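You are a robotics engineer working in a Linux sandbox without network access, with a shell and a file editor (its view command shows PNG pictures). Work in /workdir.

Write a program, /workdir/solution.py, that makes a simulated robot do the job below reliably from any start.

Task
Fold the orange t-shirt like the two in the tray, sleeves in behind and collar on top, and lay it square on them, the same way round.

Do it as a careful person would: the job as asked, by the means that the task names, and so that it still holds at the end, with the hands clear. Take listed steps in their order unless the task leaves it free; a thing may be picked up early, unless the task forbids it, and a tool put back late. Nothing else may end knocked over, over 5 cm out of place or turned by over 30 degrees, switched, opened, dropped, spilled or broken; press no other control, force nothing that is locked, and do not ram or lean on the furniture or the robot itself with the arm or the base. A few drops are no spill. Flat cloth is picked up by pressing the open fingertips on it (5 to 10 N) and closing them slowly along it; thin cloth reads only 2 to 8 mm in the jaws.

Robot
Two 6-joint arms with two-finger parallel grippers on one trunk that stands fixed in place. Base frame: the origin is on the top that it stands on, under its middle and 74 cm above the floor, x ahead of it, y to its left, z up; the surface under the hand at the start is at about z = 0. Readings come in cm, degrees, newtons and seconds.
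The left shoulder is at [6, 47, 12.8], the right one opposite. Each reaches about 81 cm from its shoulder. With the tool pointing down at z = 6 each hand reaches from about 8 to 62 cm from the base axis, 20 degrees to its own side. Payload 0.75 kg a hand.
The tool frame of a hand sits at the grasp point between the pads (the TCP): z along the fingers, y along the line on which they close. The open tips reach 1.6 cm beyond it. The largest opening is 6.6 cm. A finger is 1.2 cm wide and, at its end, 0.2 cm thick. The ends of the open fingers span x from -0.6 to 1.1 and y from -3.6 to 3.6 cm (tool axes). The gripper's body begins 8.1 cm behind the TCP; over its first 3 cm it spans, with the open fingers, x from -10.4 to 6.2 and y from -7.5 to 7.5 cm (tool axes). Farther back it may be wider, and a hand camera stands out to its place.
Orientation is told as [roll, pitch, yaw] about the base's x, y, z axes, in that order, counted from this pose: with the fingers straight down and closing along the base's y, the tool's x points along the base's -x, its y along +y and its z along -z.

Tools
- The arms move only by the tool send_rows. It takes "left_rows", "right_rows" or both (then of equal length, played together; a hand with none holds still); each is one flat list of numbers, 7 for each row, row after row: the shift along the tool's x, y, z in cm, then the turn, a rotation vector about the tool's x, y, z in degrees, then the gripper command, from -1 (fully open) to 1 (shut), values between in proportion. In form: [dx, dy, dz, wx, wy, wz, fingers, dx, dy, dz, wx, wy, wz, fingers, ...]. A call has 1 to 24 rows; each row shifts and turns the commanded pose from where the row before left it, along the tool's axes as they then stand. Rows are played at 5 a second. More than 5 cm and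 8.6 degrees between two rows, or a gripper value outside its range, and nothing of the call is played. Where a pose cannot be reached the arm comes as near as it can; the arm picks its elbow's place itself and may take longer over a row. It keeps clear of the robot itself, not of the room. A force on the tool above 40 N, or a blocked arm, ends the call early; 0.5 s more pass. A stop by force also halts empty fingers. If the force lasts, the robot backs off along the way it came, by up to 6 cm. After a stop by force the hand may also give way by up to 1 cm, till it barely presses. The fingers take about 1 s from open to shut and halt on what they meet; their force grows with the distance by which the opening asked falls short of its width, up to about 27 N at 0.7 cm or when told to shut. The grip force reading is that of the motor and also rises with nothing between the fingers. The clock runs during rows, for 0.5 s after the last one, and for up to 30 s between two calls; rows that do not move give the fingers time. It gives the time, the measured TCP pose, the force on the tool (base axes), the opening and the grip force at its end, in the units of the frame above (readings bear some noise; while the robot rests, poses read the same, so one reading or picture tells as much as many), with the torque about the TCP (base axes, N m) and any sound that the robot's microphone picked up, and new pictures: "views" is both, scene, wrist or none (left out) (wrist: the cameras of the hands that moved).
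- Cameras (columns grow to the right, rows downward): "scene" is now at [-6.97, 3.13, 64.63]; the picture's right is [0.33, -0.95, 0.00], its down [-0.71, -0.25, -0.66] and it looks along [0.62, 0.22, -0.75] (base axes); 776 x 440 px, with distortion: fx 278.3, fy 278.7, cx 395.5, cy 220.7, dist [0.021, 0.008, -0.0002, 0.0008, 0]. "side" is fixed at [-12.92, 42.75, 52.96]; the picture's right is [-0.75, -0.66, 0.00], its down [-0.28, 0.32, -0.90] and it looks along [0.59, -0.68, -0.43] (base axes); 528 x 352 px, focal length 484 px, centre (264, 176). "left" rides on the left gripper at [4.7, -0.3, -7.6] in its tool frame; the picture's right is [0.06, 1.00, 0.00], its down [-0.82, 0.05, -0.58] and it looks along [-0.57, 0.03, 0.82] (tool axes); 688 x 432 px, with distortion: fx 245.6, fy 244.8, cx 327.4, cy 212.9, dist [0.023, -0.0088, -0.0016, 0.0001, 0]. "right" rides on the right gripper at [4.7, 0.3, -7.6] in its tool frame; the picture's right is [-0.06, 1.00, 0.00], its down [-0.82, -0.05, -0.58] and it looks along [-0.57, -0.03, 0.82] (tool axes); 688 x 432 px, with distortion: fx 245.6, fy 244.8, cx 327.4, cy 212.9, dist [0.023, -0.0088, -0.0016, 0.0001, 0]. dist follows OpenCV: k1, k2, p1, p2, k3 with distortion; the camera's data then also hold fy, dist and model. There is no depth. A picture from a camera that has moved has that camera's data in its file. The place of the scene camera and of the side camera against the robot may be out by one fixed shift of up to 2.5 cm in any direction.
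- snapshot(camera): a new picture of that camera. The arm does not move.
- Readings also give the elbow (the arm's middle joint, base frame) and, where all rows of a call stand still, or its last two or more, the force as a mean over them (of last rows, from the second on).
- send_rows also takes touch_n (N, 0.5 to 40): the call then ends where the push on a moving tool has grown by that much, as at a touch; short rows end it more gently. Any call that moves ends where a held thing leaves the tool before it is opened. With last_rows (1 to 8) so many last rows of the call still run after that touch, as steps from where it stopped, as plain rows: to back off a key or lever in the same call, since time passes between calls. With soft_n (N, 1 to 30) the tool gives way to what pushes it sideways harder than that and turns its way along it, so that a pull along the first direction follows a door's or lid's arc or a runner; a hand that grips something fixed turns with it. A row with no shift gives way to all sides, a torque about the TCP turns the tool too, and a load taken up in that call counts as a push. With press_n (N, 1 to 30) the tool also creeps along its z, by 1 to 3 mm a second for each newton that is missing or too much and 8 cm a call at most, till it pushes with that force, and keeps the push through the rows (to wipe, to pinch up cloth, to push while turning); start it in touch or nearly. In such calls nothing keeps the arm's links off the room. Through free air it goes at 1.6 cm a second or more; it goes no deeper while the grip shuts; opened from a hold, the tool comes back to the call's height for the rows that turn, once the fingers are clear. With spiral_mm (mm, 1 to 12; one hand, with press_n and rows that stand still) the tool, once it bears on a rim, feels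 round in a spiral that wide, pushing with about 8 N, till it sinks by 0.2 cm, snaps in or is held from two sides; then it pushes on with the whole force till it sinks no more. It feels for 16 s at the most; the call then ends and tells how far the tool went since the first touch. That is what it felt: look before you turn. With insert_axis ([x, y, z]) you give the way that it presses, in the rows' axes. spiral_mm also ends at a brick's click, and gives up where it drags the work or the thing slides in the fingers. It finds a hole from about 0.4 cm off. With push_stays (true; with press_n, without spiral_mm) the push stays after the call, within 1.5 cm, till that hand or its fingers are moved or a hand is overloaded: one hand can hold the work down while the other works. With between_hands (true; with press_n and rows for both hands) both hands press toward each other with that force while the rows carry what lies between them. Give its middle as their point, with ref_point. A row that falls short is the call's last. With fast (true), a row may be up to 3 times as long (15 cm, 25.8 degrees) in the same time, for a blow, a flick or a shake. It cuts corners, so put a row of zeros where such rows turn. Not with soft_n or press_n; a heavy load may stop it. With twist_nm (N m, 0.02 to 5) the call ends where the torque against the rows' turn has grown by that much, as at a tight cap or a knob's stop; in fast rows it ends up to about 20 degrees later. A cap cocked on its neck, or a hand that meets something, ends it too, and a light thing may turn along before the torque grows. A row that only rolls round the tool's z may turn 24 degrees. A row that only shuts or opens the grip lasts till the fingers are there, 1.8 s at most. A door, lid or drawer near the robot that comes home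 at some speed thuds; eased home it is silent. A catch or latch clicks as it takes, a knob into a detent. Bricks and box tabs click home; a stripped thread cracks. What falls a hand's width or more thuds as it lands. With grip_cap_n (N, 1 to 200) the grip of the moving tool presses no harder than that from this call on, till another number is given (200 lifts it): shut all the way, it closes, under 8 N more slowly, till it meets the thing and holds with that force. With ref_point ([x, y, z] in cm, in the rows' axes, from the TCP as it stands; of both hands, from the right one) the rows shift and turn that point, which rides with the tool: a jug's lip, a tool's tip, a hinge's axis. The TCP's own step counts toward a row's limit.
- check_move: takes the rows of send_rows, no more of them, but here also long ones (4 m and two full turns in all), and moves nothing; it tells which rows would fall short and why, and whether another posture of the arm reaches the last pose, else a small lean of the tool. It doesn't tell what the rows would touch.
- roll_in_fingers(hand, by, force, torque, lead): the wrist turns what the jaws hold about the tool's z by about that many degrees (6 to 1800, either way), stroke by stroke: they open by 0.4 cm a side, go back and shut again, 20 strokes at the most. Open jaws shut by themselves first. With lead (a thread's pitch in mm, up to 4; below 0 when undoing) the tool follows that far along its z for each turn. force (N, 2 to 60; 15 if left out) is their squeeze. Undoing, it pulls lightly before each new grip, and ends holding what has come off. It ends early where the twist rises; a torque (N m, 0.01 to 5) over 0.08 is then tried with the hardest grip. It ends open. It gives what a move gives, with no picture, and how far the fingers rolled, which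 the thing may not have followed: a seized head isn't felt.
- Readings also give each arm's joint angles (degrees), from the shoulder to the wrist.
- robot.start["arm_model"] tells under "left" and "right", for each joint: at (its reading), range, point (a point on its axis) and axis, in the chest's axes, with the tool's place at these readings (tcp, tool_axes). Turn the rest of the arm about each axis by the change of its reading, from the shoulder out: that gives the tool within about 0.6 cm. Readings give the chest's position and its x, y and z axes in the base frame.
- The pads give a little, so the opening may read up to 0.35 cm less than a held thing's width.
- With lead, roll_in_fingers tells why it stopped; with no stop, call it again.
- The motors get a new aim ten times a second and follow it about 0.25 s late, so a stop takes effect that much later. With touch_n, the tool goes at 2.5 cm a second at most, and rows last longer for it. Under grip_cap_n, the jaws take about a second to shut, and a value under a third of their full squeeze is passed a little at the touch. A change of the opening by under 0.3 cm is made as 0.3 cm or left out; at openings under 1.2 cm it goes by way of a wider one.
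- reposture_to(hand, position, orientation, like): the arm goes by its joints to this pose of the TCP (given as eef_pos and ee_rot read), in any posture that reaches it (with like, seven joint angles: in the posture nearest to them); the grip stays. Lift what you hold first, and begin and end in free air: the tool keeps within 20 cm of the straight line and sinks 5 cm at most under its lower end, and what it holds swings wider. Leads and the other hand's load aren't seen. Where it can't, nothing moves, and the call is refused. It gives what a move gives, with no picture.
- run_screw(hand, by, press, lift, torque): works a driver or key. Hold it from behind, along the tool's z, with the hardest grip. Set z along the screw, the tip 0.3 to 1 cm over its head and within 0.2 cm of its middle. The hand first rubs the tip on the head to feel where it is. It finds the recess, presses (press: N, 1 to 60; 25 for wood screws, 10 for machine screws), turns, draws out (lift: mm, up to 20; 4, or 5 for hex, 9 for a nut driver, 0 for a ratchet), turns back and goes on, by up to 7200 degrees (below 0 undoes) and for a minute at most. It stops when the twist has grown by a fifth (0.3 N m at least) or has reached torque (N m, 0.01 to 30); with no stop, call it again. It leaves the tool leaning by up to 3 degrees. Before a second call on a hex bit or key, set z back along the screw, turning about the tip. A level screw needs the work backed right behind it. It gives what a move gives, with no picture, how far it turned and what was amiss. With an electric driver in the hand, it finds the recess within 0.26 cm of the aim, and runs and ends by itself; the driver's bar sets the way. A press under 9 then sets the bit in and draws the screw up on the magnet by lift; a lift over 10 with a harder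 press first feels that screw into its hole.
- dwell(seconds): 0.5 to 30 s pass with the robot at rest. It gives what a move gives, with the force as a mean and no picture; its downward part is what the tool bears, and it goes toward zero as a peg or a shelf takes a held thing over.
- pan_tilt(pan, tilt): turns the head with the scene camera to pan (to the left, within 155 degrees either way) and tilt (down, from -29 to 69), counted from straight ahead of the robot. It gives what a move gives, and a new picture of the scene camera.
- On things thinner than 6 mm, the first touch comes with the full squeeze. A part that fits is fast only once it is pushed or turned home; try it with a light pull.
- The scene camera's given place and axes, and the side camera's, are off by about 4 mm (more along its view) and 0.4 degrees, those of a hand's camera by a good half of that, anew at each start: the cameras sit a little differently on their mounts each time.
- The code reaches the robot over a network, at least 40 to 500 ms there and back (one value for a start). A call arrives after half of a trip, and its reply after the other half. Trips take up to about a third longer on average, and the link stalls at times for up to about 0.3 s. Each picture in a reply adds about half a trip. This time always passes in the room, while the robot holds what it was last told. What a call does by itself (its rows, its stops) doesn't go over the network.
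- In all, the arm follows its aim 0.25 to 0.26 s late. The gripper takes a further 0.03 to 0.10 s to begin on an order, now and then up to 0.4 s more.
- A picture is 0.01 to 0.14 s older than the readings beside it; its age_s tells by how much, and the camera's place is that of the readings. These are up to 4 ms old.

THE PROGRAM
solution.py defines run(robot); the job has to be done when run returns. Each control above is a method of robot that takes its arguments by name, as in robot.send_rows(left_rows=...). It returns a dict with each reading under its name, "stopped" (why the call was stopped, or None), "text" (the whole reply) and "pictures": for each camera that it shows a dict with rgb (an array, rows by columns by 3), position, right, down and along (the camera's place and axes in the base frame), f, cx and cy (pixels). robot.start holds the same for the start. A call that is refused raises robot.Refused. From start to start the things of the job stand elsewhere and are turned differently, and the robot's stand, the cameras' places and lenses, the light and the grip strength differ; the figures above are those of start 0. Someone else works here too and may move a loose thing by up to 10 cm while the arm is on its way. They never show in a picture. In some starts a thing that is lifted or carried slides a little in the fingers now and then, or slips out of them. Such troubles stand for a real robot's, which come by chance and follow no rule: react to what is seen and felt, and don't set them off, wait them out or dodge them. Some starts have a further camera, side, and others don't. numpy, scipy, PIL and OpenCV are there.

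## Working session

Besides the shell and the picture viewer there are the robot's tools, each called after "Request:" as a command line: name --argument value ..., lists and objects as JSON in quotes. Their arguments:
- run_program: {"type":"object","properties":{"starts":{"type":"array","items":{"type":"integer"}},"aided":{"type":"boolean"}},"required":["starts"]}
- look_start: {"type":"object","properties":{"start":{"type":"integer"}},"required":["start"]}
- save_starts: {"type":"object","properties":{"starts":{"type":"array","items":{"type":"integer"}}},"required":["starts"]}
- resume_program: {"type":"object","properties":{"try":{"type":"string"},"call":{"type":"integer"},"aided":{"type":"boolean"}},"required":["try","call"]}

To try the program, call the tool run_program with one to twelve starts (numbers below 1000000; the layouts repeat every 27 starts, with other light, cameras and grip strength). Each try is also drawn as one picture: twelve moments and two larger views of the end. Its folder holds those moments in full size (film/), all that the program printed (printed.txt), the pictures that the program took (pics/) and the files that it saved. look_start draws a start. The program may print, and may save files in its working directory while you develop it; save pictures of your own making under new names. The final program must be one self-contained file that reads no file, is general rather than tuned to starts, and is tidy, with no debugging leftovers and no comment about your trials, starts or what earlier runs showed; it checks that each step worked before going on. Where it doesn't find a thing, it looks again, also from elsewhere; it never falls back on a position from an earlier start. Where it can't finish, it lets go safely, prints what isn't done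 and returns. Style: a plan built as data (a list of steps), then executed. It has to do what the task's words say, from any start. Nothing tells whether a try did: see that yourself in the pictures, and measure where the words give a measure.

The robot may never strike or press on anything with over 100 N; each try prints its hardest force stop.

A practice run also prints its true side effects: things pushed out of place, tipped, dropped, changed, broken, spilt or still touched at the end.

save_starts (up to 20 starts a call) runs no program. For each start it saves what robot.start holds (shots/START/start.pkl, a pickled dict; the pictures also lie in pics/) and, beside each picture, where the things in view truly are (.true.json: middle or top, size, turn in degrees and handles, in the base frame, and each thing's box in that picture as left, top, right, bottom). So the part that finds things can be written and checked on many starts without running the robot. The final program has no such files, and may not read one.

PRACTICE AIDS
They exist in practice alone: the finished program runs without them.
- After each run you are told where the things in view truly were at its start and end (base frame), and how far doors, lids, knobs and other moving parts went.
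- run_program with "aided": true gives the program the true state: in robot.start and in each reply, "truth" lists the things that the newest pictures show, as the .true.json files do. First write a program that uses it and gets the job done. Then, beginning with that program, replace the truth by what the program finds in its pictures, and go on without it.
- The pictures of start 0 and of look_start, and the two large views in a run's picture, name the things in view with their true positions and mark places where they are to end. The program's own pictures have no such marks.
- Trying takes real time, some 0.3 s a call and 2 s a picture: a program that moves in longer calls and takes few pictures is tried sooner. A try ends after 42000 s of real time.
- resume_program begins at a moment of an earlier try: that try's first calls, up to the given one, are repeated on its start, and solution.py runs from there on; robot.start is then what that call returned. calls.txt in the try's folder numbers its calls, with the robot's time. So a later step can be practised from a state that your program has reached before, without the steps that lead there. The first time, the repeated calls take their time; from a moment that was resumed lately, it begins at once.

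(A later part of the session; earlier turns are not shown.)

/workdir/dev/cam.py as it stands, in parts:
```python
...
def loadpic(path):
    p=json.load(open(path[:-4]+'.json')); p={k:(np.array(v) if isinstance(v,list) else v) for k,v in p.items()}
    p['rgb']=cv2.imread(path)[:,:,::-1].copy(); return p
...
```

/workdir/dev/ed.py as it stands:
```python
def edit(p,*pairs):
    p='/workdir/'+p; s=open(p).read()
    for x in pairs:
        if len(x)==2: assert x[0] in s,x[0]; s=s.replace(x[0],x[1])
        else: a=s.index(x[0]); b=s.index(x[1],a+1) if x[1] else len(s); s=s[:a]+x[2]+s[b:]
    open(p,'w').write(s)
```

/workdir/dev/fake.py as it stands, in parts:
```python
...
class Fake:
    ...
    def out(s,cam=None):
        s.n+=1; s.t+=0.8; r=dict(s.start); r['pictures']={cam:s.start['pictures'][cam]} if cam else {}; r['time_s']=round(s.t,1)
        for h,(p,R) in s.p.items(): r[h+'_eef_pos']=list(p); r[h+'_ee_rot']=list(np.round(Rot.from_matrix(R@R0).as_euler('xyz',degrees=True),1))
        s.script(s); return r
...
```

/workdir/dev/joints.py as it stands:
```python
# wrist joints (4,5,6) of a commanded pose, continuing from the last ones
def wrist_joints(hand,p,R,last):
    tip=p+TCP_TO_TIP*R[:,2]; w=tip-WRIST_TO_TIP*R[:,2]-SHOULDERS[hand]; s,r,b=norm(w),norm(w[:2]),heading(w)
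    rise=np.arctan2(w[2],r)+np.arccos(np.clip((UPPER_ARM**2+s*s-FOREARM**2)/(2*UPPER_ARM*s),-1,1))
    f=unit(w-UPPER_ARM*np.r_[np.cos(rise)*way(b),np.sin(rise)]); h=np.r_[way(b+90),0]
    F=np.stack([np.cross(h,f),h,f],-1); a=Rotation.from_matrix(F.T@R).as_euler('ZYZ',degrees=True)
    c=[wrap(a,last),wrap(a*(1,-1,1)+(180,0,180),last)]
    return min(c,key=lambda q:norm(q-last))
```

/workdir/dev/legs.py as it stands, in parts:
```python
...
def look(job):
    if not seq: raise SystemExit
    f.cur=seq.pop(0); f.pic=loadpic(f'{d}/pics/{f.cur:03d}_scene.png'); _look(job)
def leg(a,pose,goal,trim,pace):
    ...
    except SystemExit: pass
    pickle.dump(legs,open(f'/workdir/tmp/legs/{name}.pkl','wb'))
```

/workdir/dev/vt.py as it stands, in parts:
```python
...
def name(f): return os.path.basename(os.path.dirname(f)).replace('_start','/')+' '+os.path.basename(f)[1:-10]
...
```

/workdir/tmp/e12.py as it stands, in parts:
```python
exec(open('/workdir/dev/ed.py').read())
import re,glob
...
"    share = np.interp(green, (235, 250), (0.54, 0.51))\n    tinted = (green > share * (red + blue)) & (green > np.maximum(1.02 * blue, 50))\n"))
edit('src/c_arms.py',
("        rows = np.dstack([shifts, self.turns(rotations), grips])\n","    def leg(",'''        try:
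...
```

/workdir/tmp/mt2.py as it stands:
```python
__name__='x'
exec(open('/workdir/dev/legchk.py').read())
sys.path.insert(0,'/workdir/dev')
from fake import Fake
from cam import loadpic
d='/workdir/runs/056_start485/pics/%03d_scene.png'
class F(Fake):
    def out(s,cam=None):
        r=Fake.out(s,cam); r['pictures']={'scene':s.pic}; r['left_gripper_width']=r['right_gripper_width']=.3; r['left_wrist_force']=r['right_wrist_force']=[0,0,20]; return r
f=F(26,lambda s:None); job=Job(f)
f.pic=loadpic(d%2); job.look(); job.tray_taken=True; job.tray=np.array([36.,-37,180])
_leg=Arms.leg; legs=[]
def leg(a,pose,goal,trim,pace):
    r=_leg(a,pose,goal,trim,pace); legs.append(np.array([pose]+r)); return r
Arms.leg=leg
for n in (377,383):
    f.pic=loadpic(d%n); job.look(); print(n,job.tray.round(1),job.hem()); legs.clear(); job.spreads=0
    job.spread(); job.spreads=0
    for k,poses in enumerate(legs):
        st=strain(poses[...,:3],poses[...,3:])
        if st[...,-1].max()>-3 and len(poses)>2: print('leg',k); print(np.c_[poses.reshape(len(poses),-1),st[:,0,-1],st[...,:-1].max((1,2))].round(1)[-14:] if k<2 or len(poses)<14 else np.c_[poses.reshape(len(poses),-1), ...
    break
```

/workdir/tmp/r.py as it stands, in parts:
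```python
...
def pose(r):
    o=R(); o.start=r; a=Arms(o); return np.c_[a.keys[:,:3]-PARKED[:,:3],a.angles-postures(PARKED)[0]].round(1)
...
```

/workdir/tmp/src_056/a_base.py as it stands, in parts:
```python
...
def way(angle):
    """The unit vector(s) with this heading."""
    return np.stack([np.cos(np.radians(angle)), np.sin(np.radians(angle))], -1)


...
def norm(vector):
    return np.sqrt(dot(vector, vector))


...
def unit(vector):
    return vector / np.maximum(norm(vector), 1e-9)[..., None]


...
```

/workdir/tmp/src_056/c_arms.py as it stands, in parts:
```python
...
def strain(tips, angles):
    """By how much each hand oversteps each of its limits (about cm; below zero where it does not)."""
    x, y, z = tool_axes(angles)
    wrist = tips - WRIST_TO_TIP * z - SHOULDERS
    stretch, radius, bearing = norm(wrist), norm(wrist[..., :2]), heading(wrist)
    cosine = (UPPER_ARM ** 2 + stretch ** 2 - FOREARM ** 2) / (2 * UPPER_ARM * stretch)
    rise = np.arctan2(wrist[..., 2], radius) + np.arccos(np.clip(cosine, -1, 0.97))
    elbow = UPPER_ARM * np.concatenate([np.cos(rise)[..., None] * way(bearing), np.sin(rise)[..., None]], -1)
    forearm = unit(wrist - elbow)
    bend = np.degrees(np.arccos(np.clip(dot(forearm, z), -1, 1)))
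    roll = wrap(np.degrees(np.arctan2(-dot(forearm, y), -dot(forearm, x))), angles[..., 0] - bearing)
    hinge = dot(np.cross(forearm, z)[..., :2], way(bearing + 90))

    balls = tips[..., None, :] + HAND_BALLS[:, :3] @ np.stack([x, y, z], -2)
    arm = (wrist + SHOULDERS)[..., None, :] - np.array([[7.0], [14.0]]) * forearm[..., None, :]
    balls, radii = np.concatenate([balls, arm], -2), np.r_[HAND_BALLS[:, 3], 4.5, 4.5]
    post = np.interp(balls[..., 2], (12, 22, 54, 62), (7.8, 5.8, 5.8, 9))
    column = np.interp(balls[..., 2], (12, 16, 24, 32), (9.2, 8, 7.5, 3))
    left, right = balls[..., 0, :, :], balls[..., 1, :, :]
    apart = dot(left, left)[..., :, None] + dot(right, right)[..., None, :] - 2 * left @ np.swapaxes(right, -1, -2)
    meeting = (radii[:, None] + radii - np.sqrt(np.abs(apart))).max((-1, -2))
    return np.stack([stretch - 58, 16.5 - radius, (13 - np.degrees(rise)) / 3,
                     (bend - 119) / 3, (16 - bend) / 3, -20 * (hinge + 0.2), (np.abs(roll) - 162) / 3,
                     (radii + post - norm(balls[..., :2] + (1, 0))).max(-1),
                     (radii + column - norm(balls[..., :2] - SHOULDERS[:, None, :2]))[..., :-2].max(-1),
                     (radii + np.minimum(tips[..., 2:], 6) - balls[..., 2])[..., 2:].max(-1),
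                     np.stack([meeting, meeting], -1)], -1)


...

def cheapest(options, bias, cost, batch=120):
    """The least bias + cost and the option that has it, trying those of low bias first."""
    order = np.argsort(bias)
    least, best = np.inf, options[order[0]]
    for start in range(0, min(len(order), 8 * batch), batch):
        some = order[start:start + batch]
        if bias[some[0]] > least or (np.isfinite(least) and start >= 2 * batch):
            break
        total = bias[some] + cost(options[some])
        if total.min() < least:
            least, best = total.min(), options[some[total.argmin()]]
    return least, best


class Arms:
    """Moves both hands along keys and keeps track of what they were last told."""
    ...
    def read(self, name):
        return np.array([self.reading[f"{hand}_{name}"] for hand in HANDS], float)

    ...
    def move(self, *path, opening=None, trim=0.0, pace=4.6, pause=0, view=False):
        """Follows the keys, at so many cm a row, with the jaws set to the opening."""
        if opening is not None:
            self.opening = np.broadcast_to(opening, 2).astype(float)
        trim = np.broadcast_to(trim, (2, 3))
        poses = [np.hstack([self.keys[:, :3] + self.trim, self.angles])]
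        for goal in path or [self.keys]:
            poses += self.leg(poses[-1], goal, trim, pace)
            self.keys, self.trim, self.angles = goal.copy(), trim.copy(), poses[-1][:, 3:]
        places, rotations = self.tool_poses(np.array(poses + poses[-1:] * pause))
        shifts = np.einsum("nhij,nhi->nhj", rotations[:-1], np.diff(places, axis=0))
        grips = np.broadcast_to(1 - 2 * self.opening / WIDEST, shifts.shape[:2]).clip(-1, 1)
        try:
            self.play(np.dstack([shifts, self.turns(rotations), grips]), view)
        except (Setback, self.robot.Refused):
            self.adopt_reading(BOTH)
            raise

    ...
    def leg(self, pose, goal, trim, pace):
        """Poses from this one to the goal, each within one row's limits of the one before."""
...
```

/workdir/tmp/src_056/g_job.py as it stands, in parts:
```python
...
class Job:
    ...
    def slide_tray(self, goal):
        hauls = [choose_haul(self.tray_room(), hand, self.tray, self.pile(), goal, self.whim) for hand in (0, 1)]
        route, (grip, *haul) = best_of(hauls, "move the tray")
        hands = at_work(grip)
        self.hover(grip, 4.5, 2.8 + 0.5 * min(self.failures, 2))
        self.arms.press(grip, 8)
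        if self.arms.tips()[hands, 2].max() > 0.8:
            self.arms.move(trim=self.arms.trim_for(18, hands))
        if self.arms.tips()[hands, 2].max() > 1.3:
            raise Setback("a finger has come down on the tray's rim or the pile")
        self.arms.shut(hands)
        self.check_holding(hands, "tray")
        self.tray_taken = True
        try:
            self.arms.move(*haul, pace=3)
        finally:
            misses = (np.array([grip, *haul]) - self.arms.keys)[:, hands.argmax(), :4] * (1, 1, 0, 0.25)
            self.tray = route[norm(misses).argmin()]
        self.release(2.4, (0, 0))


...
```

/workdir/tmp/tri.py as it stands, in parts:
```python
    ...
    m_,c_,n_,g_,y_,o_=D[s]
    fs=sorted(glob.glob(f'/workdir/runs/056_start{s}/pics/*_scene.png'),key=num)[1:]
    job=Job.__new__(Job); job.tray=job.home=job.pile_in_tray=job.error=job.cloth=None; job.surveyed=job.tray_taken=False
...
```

```bash
cd /workdir && cat > tmp/mt4.py <<'E'
import sys,glob,pickle
for f in sorted(glob.glob('/workdir/src/[a-y]_*.py')): exec(compile(open(f).read(),f,'exec'))
np.set_printoptions(suppress=True,linewidth=200)
old={}
for f in sorted(glob.glob('/workdir/tmp/src_056/[a-c]_*.py')): exec(open(f).read(),old)
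def one(f):
    out=[]
    for i,l in enumerate(pickle.load(open(f,'rb'))):
        if norm((l['goal']-l['keys'])[:,:3]).max()<1.5: continue
        tips=np.linspace(l['keys'],l['goal'],20)[...,:3]
        if norm(tips[:,0]-tips[:,1]).min()>24 or l['id'][2]=='fold_sides': continue
        a=Arms.__new__(Arms); a.keys,a.trim=l['keys'],l['trim0']
        p=np.array([l['pose']]+a.leg(l['pose'],l['goal'],l['trim'],l['pace']))
        m=old['strain'](p[...,:3],p[...,3:])[:,0,-1]; d=norm(p[:,0,:3]-p[:,1,:3])
        if m.max()>0.5: out.append((l['id'],i,m,d,p,l))
    return out
if __name__=='__main__':
    from multiprocessing import Pool
    for id_,i,m,d,p,l in sum(Pool().map(one,sorted(glob.glob('/workdir/tmp/legs/*.pkl'))),[]):
        k=m.argmax(); print(id_,i,'meet %.1f at %d/%d'%(m[k],k,len(p)),'apart',d[[0,k,-1]].round(1)); print(p[[0,k,-1]].reshape(3,-1).round(0))
E
timeout 500 python3 tmp/mt4.py
```

```text
('044_start408', 14, 'open_out') 21 meet 0.6 at 2/3 apart [14.5 14.8 14.8]
[[  12.  -18.    3. -119.   38.   -0.    5.  -31.    3.   61.   -1.   -0.]
 [  13.  -18.   -0. -119.   38.   -0.    6.  -31.    2.   61.   -1.   -0.]
 [  13.  -18.   -0. -119.   38.   -0.    6.  -31.    2.   61.   -1.   -0.]]
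('044_start408', 14, 'open_out') 29 meet 0.5 at 1/5 apart [15.  14.8 14.5]
[[  13.  -18.   -0. -119.   38.   -0.    6.  -31.    3.   61.   -1.   -0.]
 [  13.  -18.    3. -118.   37.    1.    6.  -31.    6.   61.   -1.   -2.]
 [  12.  -18.   15. -117.   35.    5.    5.  -31.   15.   61.    3.   -6.]]
('051_start431', 185, 'fold_half') 184 meet 2.9 at 8/19 apart [27.6 10.8 27.6]
[[  15.    1.   22.  -15.   10.    0.   42.   -7.   22.  164.    0.  -13.]
 [  31.    4.   26.  -71.    6.    7.   34.   -6.   26.  103.    4.   -5.]
 [  49.    8.   31. -135.   13.   36.   25.   -6.   31.   33.   10.   -1.]]
('054_start462', 14, 'open_out') 21 meet 0.6 at 2/3 apart [15.  15.2 15.2]
[[  13.  -18.    3. -118.   37.   -0.    6.  -31.    3.   62.   -2.   -0.]
 [  13.  -18.   -0. -118.   37.   -0.    6.  -31.    2.   62.   -2.   -0.]
 [  13.  -18.   -0. -118.   37.   -0.    6.  -31.    2.   62.   -2.   -0.]]
('054_start462', 14, 'open_out') 31 meet 0.6 at 2/3 apart [15.5 15.5 15.5]
[[  13.  -18.    1. -118.   37.   -0.    6.  -31.    4.   62.   -2.   -0.]
 [  13.  -18.    9. -118.   37.   -0.    6.  -31.   12.   62.   -2.   -0.]
 [  13.  -18.    9. -118.   37.   -0.    6.  -31.   12.   62.   -2.   -0.]]
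('054_start462', 38, 'open_out') 32 meet 0.6 at 0/15 apart [15.5 15.5 78. ]
[[  13.  -18.    9. -118.   37.   -0.    6.  -31.   12.   62.   -2.   -0.]
 [  13.  -18.    9. -118.   37.   -0.    6.  -31.   12.   62.   -2.   -0.]
 [  26.   39.   33.  -41.   -6.   -3.   26.  -39.   33.   40.    0.   -0.]]
('054_start462', 45, 'open_out') 51 meet 4.6 at 8/37 apart [28.1 14.7 28.1]
[[  52.    5.   15. -167.  -13.   21.   26.   -3.   15.   16.   10.    0.]
 [  37.   -1.   26. -123.    9.   21.   26.  -11.   26.   58.   -4.  -12.]
 [   3.  -14.   50.  -37.   -3.  -94.   27.  -28.   50.  146.    8.  -34.]]
('056_start489', 15, 'open_out') 21 meet 0.6 at 2/3 apart [14.8 15.  15. ]
[[  12.  -18.    3. -118.   37.   -0.    6.  -31.    3.   62.   -1.   -0.]
 [  12.  -18.   -0. -118.   37.   -0.    6.  -31.    2.   62.   -1.   -0.]
 [  12.  -18.   -0. -118.   37.   -0.    6.  -31.    2.   62.   -1.   -0.]]
('056_start489', 15, 'open_out') 29 meet 0.5 at 1/5 apart [15.2 15.  14.8]
[[  12.  -18.   -0. -118.   37.   -0.    6.  -31.    3.   62.   -1.   -0.]
 [  12.  -18.    3. -118.   36.    1.    6.  -31.    6.   62.   -1.   -2.]
 [  12.  -18.   15. -117.   35.    5.    6.  -31.   15.   62.    3.   -6.]]
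('mix', 50, '') 18 meet 0.9 at 7/38 apart [33.8 25.6 33.4]
[[  41.    9.   15. -182.    7.    2.    7.   11.   15.   -3.   -8.   12.]
 [  28.    8.   22. -162.   22.   -4.    3.    3.   22.   24.  -45.   29.]
 [ -21.    4.   50.  -84.   53.  -35.  -12.  -28.   50.  107.   19.   26.]]
```

```bash
cd /workdir && python3 - <<'E'
exec(open('/workdir/dev/ed.py').read())
edit('src/c_arms.py',
("""    meeting = (radii[:, None] + radii - np.sqrt(np.abs(apart))).max((-1, -2))
""","""    leeway = np.interp(norm(tips[..., 0, :] - tips[..., 1, :]), (17.5, 23), (0, 2.5))
    meeting = leeway + (radii[:, None] + radii - np.sqrt(np.abs(apart))).max((-1, -2))
"""),
("""def cheapest(""","""def stations(start, goal):
    \"\"\"The keys to go through: the goal, after one more if the hands would cut in on each other on the way.\"\"\"
    midway = (start + goal) / 2
    first, gap, last = (keys[0, :3] - keys[1, :3] for keys in (start, midway, goal))
    missing = min(norm(first), norm(last), 22) - norm(gap)
    midway[:, :3] += np.outer((0.5, -0.5), missing * unit(gap))
    return [midway, goal] if missing > 2 else [goal]


def cheapest("""),
("""        for goal in path or [self.keys]:
            poses += self.leg(poses[-1], goal, trim, pace)
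            self.keys, self.trim, self.angles = goal.copy(), trim.copy(), poses[-1][:, 3:]
""","""        for goal in path or [self.keys]:
            for keys in stations(self.keys, goal):
                poses += self.leg(poses[-1], keys, trim, pace)
                self.keys, self.trim, self.angles = keys.copy(), trim.copy(), poses[-1][:, 3:]
"""))
E
python3 tmp/mt2.py | cut -c1-120 | head -50; cat > tmp/mt5.py <<'E'
import sys,glob,pickle
for f in sorted(glob.glob('/workdir/src/[a-y]_*.py')): exec(compile(open(f).read(),f,'exec'))
np.set_printoptions(suppress=True,linewidth=200)
old={}
for f in sorted(glob.glob('/workdir/tmp/src_056/[a-c]_*.py')): exec(open(f).read(),old)
def path(A,st,l):
    a=A.__new__(A); a.keys,a.trim=l['keys'],l['trim0']; p=[l['pose']]
    for k in st:
        p+=a.leg(p[-1],k,l['trim'],l['pace']); a.keys=k
    p=np.array(p); s=old['strain'](p[...,:3],p[...,3:]); return len(p),s[...,-1].max().round(1),s[...,:-1].max().round(1)
for f in sorted(glob.glob('/workdir/tmp/legs/*.pkl')):
    for i,l in enumerate(pickle.load(open(f,'rb'))):
        st=stations(l['keys'],l['goal'])
        if len(st)>1: print(*l['id'],i,'old',*path(old['Arms'],st[1:],l),'new',*path(Arms,st,l))
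E
timeout 400 python3 tmp/mt5.py
```

```text
377 [  35.1  -36.2 -180.1] [[  9.5  -16.75]
 [ 33.75 -20.25]]
leg 0
[[  29.4   13.1   24.2 -115.5  -29.7    0.2   18.8  -29.3   24.2   19.2    7.3    0.   -17.5   -0.2]
 [  29.7   10.5   23.4 -123.1  -32.6    0.2   18.1  -28.3   23.4   17.2    8.     0.   -14.6   -0.4]
 [  30.     8.1   22.6 -130.7  -35.4    0.3   17.4  -27.4   22.6   15.3    8.6    0.   -12.2   -0.3]
 [  30.3    5.9   21.8 -138.4  -38.     0.5   16.8  -26.6   21.8   13.5    9.3    0.   -10.3    0. ]
 [  30.6    3.7   21.1 -146.1  -40.5    0.7   16.2  -25.7   21.1   11.7    9.9    0.    -8.9    0.1]
 [  30.9    1.4   20.3 -153.8  -43.3    0.8   15.5  -24.9   20.3    9.9   10.5    0.    -7.     0.1]
 [  31.2   -1.1   19.5 -161.3  -46.4    0.8   14.8  -23.9   19.5    7.9   11.2    0.    -4.8    0.1]
 [  31.6   -3.7   18.6 -168.8  -49.7    0.7   14.1  -23.    18.6    5.8   12.     0.    -2.7    0. ]
 [  32.    -6.5   17.6 -176.4  -52.6    0.5   13.3  -21.9   17.6    3.7   13.     0.    -0.9    0. ]
 [  32.3   -9.3   16.7 -184.3  -54.2    0.5   12.5  -20.9   16.7    2.    14.6    0.1    0.     0. ]
 [  32.7  -12.1   15.7 -192.3  -55.6    0.5   11.8  -19.8   15.7    0.2   16.6    0.1    0.1   -0. ]
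 [  33.1  -14.9   14.8 -200.   -58.2    0.5   11.   -18.7   14.8   -2.    18.4    0.1    0.2   -0. ]
 [  33.4  -17.7   13.9 -206.9  -62.6    0.4   10.2  -17.7   13.9   -4.7   18.5    0.1    0.4   -0. ]
 [  33.8  -20.2   13.  -212.6  -68.3    0.3    9.5  -16.8   13.    -7.5   16.6    0.    -0.     0. ]]
leg 1
[[  33.8  -20.2   13.  -212.6  -68.3    0.3    9.5  -16.8   13.    -7.5   16.6    0.    -0.     0. ]
 [  33.8  -20.2   11.3 -216.7  -62.2    0.6    9.5  -16.8   11.3   -7.7   15.9    0.    -0.2   -0. ]
 [  33.8  -20.2    9.6 -221.5  -56.7    0.9    9.5  -16.8    9.6   -7.8   14.9    0.    -0.8    0.1]
 [  33.8  -20.2    8.1 -226.9  -51.6    1.2    9.5  -16.8    8.1   -7.9   13.7    0.    -1.8    0.2]
 [  33.8  -20.2    6.3 -232.9  -47.4    1.6    9.5  -16.8    6.3   -8.    12.2    0.    -3.2    1. ]
 [  33.8  -20.2    3.  -238.3  -43.8    2.     9.5  -16.8    3.    -8.2   10.     0.    -3.3    0.2]]
leg 10
[[  33.8  -20.2   -0.5 -237.1  -43.5    1.9    9.5  -16.8    2.3   -8.2   10.     0.    -4.     0.2]
 [  33.8  -19.6    1.6 -230.4  -42.1    6.5    9.6  -16.1    4.    -8.2   10.     0.    -3.5    0. ]
 [  33.9  -18.9    3.8 -223.7  -40.2   11.2    9.7  -15.4    5.8   -8.2   10.     0.    -3.2   -0. ]
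 [  34.   -18.2    5.9 -217.   -37.7   16.1    9.8  -14.7    7.5   -8.2   10.     0.    -3.2    0. ]
 [  34.1  -17.5    8.  -210.2  -34.3   21.1    9.9  -14.     9.3   -8.2   10.     0.    -3.5    0. ]
 [  34.2  -16.8   10.2 -203.3  -30.1   26.    10.   -13.3   11.    -8.2   10.     0.    -2.7    0.1]
 [  34.3  -16.1   12.5 -195.8  -25.    30.7   10.1  -12.6   12.9   -8.2   10.     0.    -1.5    0.1]
 [  34.5  -15.3   15.  -187.8  -19.1   35.    10.2  -11.8   15.    -8.2   10.     0.    -0.5    0. ]]
leg 11
[[  34.5  -15.3   15.  -187.8  -19.1   35.    10.2  -11.8   15.    -8.2   10.     0.    -0.5    0. ]
 [  32.9  -12.6   17.9 -182.5  -16.1   32.7   10.1  -12.3   17.9   -2.9   10.     0.     0.    -0.7]
 [  31.3   -9.9   20.8 -177.3  -13.1   30.4    9.9  -12.7   20.8    2.5   10.     0.    -0.6   -1. ]
 [  29.7   -7.2   23.7 -172.   -10.1   28.     9.8  -13.2   23.7    7.8   10.     0.    -1.4   -1.1]
 [  28.2   -4.5   26.7 -166.7   -7.1   25.7    9.6  -13.6   26.7   13.2   10.     0.    -2.4   -0.9]
 [  26.6   -1.8   29.6 -161.5   -4.1   23.4    9.5  -14.1   29.6   18.6   10.     0.    -3.5   -0.6]
 [  25.     1.    32.5 -156.2   -1.1   21.     9.4  -14.5   32.5   24.    10.     0.    -4.5   -0.1]]
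044_start405 50 fold_sides 90 old 13 -4.5 0.0 new 14 -4.0 0.0
044_start407 44 fold_sides 64 old 12 -5.1 0.0 new 14 -4.8 0.0
044_start408 100 fold_sides 115 old 12 -4.1 0.0 new 14 -1.4 0.0
044_start408 175 spread 187 old 17 -2.1 0.1 new 17 -1.4 0.0
044_start412 40 fold_sides 64 old 12 -5.3 0.0 new 14 -4.6 0.0
044_start416 42 fold_sides 64 old 12 -5.3 0.0 new 14 -4.2 0.0
045_start417 51 fold_sides 77 old 13 -5.6 0.0 new 14 -3.8 0.0
045_start418 61 fold_sides 67 old 13 -10.7 0.0 new 15 -5.6 0.0
045_start418 277 spread 324 old 16 -0.6 0.1 new 16 -0.6 0.0
045_start418 319 spread 388 old 17 -3.2 0.1 new 17 -2.1 0.0
045_start418 372 fold_sides 473 old 12 -6.0 0.0 new 13 -5.6 0.0
045_start418 378 fold_sides 499 old 12 -6.0 0.0 new 13 -5.5 0.0
045_start419 46 fold_sides 64 old 14 -7.2 0.1 new 15 -6.3 0.1
045_start421 52 fold_sides 77 old 12 -5.4 0.0 new 13 -3.5 0.0
045_start422 328 spread 437 old 15 -0.9 0.3 new 16 -1.8 0.2
045_start422 343 spread 469 old 15 -1.4 0.0 new 17 -1.7 0.0
045_start422 350 spread 488 old 16 -2.0 0.1 new 17 -1.9 0.0
045_start424 44 fold_sides 64 old 12 -5.2 0.0 new 13 -4.5 0.0
045_start427 42 fold_sides 64 old 13 -5.0 0.0 new 14 -4.0 0.0
051_start429 53 fold_sides 77 old 13 -5.8 0.0 new 14 -5.0 0.0
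051_start431 99 fold_sides 97 old 12 -11.4 0.0 new 17 -1.9 0.0
051_start431 185 fold_half 184 old 19 2.9 0.9 new 19 -1.1 0.0
051_start431 310 fold_sides 313 old 14 -8.5 0.0 new 16 -4.9 0.0
051_start435 69 open_out 69 old 16 -6.8 0.1 new 18 -2.1 0.3
051_start449 45 fold_half 58 old 22 0.3 0.4 new 22 -0.7 0.2
051_start449 67 fold_sides 90 old 11 -5.7 0.0 new 13 -4.9 0.0
051_start449 188 spread 208 old 12 -0.7 0.1 new 20 -1.1 0.2
051_start449 201 spread 227 old 12 -1.1 0.1 new 20 -1.1 0.2
051_start454 61 fold_sides 77 old 12 -4.7 0.0 new 14 -3.9 0.0
054_start460 43 fold_sides 64 old 12 -4.8 0.0 new 14 -4.0 0.0
054_start461 128 spread 151 old 12 -1.0 0.0 new 16 -1.4 0.4
054_start462 45 open_out 51 old 37 4.6 1.9 new 25 -1.7 0.4
054_start467 48 fold_sides 70 old 12 -5.4 0.0 new 14 -4.2 0.0
054_start469 21 open_out 25 old 14 -5.6 0.0 new 17 -1.9 0.0
054_start470 45 fold_sides 64 old 12 -5.3 0.0 new 14 -4.3 0.0
054_start472 154 open_out 174 old 16 -3.1 0.0 new 17 -3.7 0.0
056_start485 70 fold_sides 91 old 12 -11.2 0.0 new 16 -1.8 0.0
056_start485 273 fold_sides 339 old 14 -8.1 0.0 new 16 -5.7 0.0
056_start489 39 open_out 43 old 34 0.3 2.7 new 24 -2.0 0.4
056_start499 138 fold_sides 172 old 12 -8.3 0.0 new 14 -4.4 0.0
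056_start503 44 fold_sides 64 old 12 -5.7 0.0 new 14 -5.2 0.0
056_start505 51 fold_sides 77 old 12 -5.1 0.0 new 13 -3.7 0.0
mix 50  10 old 17 -4.3 0.1 new 18 -4.5 0.1
mix 50  25 old 13 -1.3 0.2 new 15 -1.8 0.1
mix 50  36 old 15 -1.4 0.0 new 17 -1.7 0.0
mix 50  86 old 18 -1.9 0.1 new 19 -1.9 0.0
mix 50  106 old 15 -5.6 0.1 new 17 -4.2 0.0
mix 50  129 old 15 -1.6 0.0 new 16 -1.6 0.0
mix 50  132 old 16 -2.0 0.1 new 17 -1.9 0.0
mix 50  140 old 14 -2.1 0.0 new 18 -1.8 0.0
mix 50  149 old 13 -2.8 0.1 new 14 -2.3 0.2
mix 50  187 old 16 0.1 0.0 new 18 -1.9 0.0
mix 50  196 old 15 -2.4 0.0 new 17 -3.9 0.1
mix 50  4 old 19 -6.5 0.1 new 23 -4.5 0.2
mix 50  18 old 38 0.9 2.8 new 37 -1.0 3.3
mix 50  45 old 15 -3.8 0.1 new 16 -2.4 0.0
mix 50  53 old 12 -2.7 0.0 new 15 -2.6 0.0
mix 50  118 old 18 -1.9 0.1 new 19 -1.9 0.0
mix 50  178 old 16 -2.0 0.1 new 17 -1.9 0.0
mix 50  179 old 17 -3.2 0.1 new 17 -2.1 0.0
```

```bash
cd /workdir && sed -i 's/if missing > 2 else \[goal\]/if missing > 4 else [goal]/' src/c_arms.py && timeout 200 python3 tmp/mt5.py | grep -v mix; cat > tmp/cmp.py <<'E'
# the same looks planned by the earlier and the present sources
import sys,glob,os,pickle; sys.path.insert(0,'/workdir/dev')
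import numpy as np
from fake import Fake
from cam import loadpic
class F(Fake):
    def out(s,cam=None):
        r=Fake.out(s,cam); r['pictures']={'scene':s.pic}; r['left_gripper_width']=r['right_gripper_width']=.3; r['left_wrist_force']=r['right_wrist_force']=[0,0,20]; return r
def replay(src,name):
    G={}
    for p in sorted(glob.glob(src+'/[a-y]_*.py')): exec(open(p).read(),G)
    d='/workdir/runs/'+name; ns=sorted(int(os.path.basename(x)[:3]) for x in glob.glob(d+'/pics/*_scene.png'))[1:]
    seq=([n for n in ns if n+1 in ns and n-1 not in ns]+ns[-1:])[:9]
    f=F(int(name.split('start')[1])%27,lambda s:None); f.cur=0; rec=[]; legs=[]
    _look,_best,_leg=G['Job'].look,G['best_of'],G['Arms'].leg
    def look(job):
        if not seq: raise SystemExit
        f.cur=seq.pop(0); f.pic=loadpic(f'{d}/pics/{f.cur:03d}_scene.png'); _look(job)
    def best(c,what):
        cost,ch=min(c,key=lambda x:x[0]); ch=ch[0][-1] if what=='move the tray' else ch[0] if isinstance(ch,tuple) else ch
        rec.append((f.cur,what,round(float(cost),1),np.round(ch).tolist())); return _best(c,what)
    def leg(a,pose,goal,trim,pace):
        legs.append(dict(id=(name,f.cur,''),keys=a.keys.copy(),trim0=np.array(a.trim),pose=pose.copy(),goal=goal.copy(),trim=np.array(trim),pace=pace)); return _leg(a,pose,goal,trim,pace)
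    G['Job'].look,G['best_of'],G['Arms'].leg,G['print']=look,best,leg,lambda *a:None
    try: G['run'](f)
    except SystemExit: pass
    if src.endswith('src'): pickle.dump(legs,open(f'/workdir/tmp/legs/{name}.pkl','wb'))
    return rec
def one(name):
    a,b=replay('/workdir/tmp/src_056',name),replay('/workdir/src',name)
    return name,len(a),len(b),[(x,y) for x,y in zip(a,b) if x[3]!=y[3] or abs(x[2]-y[2])>1]
if __name__=='__main__':
    from multiprocessing import Pool
    for r in Pool().imap(one,sys.argv[1:]): print(*r,flush=True)
E
OMP_NUM_THREADS=1 timeout 370 python3 tmp/cmp.py $(ls runs | grep ^056_) 2>&1 | cut -c1-600
```

```text
044_start408 175 spread 187 old 17 -2.1 0.1 new 17 -1.4 0.0
045_start418 61 fold_sides 67 old 13 -10.7 0.0 new 15 -5.6 0.0
045_start418 319 spread 388 old 17 -3.2 0.1 new 17 -2.1 0.0
045_start419 46 fold_sides 64 old 14 -7.2 0.1 new 15 -6.3 0.1
045_start422 328 spread 437 old 15 -0.9 0.3 new 16 -1.8 0.2
051_start431 185 fold_half 184 old 19 2.9 0.9 new 19 -1.1 0.0
051_start431 310 fold_sides 313 old 14 -8.5 0.0 new 16 -4.9 0.0
051_start449 45 fold_half 58 old 22 0.3 0.4 new 22 -0.7 0.2
051_start449 188 spread 208 old 12 -0.7 0.1 new 20 -1.1 0.2
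051_start449 201 spread 227 old 12 -1.1 0.1 new 20 -1.1 0.2
054_start462 45 open_out 51 old 37 4.6 1.9 new 25 -1.7 0.4
056_start485 273 fold_sides 339 old 14 -8.1 0.0 new 16 -5.7 0.0
056_start489 39 open_out 43 old 34 0.3 2.7 new 24 -2.0 0.4
056_start485 17 17 []
056_start486 10 10 []
056_start489 17 17 [((15, 'spread the shirt', 138.0, [42.0, 12.0, 45.0, -1.0, 46.0]), (15, 'spread the shirt', 140.0, [42.0, 12.0, 45.0, -1.0, 42.0]))]
056_start492 10 10 []
056_start495 12 12 []
056_start498 10 10 []
056_start499 18 18 [((21, 'spread the shirt', 30.7, [16.0, -16.0, 15.0, 1.0, 46.0]), (21, 'spread the shirt', 31.4, [18.0, -16.0, 15.0, 1.0, 46.0])), ((33, 'spread the shirt', 30.7, [16.0, -16.0, 15.0, 1.0, 46.0]), (33, 'spread the shirt', 31.4, [18.0, -16.0, 15.0, 1.0, 46.0])), ((45, 'spread the shirt', 30.7, [16.0, -16.0, 15.0, 1.0, 46.0]), (45, 'spread the shirt', 31.4, [18.0, -16.0, 15.0, 1.0, 46.0])), ((55, 'spread the shirt', 30.7, [16.0, -16.0, 15.0, 1.0, 46.0]), (55, 'spread the shirt', 31.4, [18.0, -16.0, 15.0, 1.0, 46.0])), ((66, 'spread the shirt', 30.7, [16.0, -16.0, 15.0, 1.0, 46.
056_start501 12 12 []
056_start503 10 10 []
056_start505 12 12 []
056_start507 12 12 []
056_start509 10 10 []
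```

```bash
cd /workdir && OMP_NUM_THREADS=1 timeout 560 python3 dev/legchk.py | cut -c1-160 | tail -30; awk 'length>120{print FILENAME": "FNR}' src/*.py; cp solution.py tmp/solution_056.py; cat src/[a-y]_*.py > solution.py; python3 -m py_compile solution.py; diff tmp/solution_056.py solution.py; rm -rf tmp/src_057; cp -r src tmp/src_057
```

```text
9349 legs 62818 rows
045_start418 2 open_out 12 minbend 39 j4 21 maxbend 92 j6 21 step 8 n 4 strain 10 2.5
045_start418 9 open_out 13 minbend 60 j4 16 maxbend 113 j6 24 step 8 n 13 strain 10 2.5
045_start418 9 open_out 25 minbend 39 j4 29 maxbend 96 j6 22 step 9 n 4 strain 10 2.5
045_start419 2 search 0 minbend 94 j4 0 maxbend 117 j6 55 step 12 n 10 strain 0 2.4
045_start422 343 spread 459 minbend 59 j4 54 maxbend 76 j6 122 step 8 n 4 strain 10 2.5
045_start422 343 spread 460 minbend 56 j4 43 maxbend 59 j6 126 step 7 n 4 strain 10 2.4
045_start422 343 spread 468 minbend 55 j4 43 maxbend 76 j6 114 step 9 n 7 strain 10 2.3
045_start422 350 spread 478 minbend 58 j4 58 maxbend 75 j6 120 step 10 n 4 strain 10 2.4
045_start422 350 spread 479 minbend 54 j4 42 maxbend 58 j6 124 step 9 n 4 strain 10 2.3
045_start422 350 spread 487 minbend 53 j4 42 maxbend 76 j6 112 step 10 n 5 strain 10 2.4
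051_start431 185 fold_half 184 minbend 77 j4 19 maxbend 108 j6 117 step 10 n 19 strain 10 2.9
051_start445 2 open_out 12 minbend 39 j4 23 maxbend 90 j6 18 step 8 n 4 strain 10 2.5
051_start445 10 open_out 25 minbend 39 j4 32 maxbend 97 j6 25 step 9 n 4 strain 10 2.5
051_start445 18 open_out 38 minbend 38 j4 31 maxbend 99 j6 30 step 10 n 4 strain 10 2.5
051_start445 28 open_out 39 minbend 60 j4 16 maxbend 113 j6 24 step 8 n 13 strain 10 2.5
051_start449 188 spread 198 minbend 40 j4 65 maxbend 75 j6 143 step 14 n 5 strain 10 2.5
051_start449 201 spread 217 minbend 42 j4 66 maxbend 75 j6 138 step 13 n 5 strain 10 2.2
054_start462 45 open_out 51 minbend 55 j4 97 maxbend 116 j6 122 step 11 n 37 strain 10 4.5
054_start462 172 open_out 204 minbend 10 j4 58 maxbend 119 j6 78 step 47 n 30 strain 4 1.9
054_start472 2 open_out 12 minbend 55 j4 29 maxbend 85 j6 14 step 11 n 3 strain 10 2.5
054_start472 10 open_out 13 minbend 74 j4 20 maxbend 113 j6 40 step 8 n 14 strain 10 2.5
054_start472 10 open_out 25 minbend 39 j4 32 maxbend 99 j6 23 step 9 n 4 strain 10 2.5
mix 50  84 minbend 33 j4 87 maxbend 119 j6 106 step 24 n 44 strain 7 5.5
mix 31  379 minbend 50 j4 94 maxbend 115 j6 143 step 13 n 17 strain 7 8.9
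mix 50  18 minbend 9 j4 97 maxbend 119 j6 136 step 40 n 37 strain 7 2.8
mix 50  167 minbend 51 j4 91 maxbend 121 j6 122 step 16 n 40 strain 7 7.2
mix 31  370 minbend 50 j4 94 maxbend 115 j6 143 step 13 n 17 strain 7 8.9
320c320,321
<     meeting = (radii[:, None] + radii - np.sqrt(np.abs(apart))).max((-1, -2))
---
>     leeway = np.interp(norm(tips[..., 0, :] - tips[..., 1, :]), (17.5, 23), (0, 2.5))
>     meeting = leeway + (radii[:, None] + radii - np.sqrt(np.abs(apart))).max((-1, -2))
383a385,393
> def stations(start, goal):
>     """The keys to go through: the goal, after one more if the hands would cut in on each other on the way."""
>     midway = (start + goal) / 2
>     first, gap, last = (keys[0, :3] - keys[1, :3] for keys in (start, midway, goal))
>     missing = min(norm(first), norm(last), 22) - norm(gap)
>     midway[:, :3] += np.outer((0.5, -0.5), missing * unit(gap))
>     return [midway, goal] if missing > 4 else [goal]
> 
> 
503,504c513,515
<             poses += self.leg(poses[-1], goal, trim, pace)
<             self.keys, self.trim, self.angles = goal.copy(), trim.copy(), poses[-1][:, 3:]
---
>             for keys in stations(self.keys, goal):
>                 poses += self.leg(poses[-1], keys, trim, pace)
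>                 self.keys, self.trim, self.angles = keys.copy(), trim.copy(), poses[-1][:, 3:]
```

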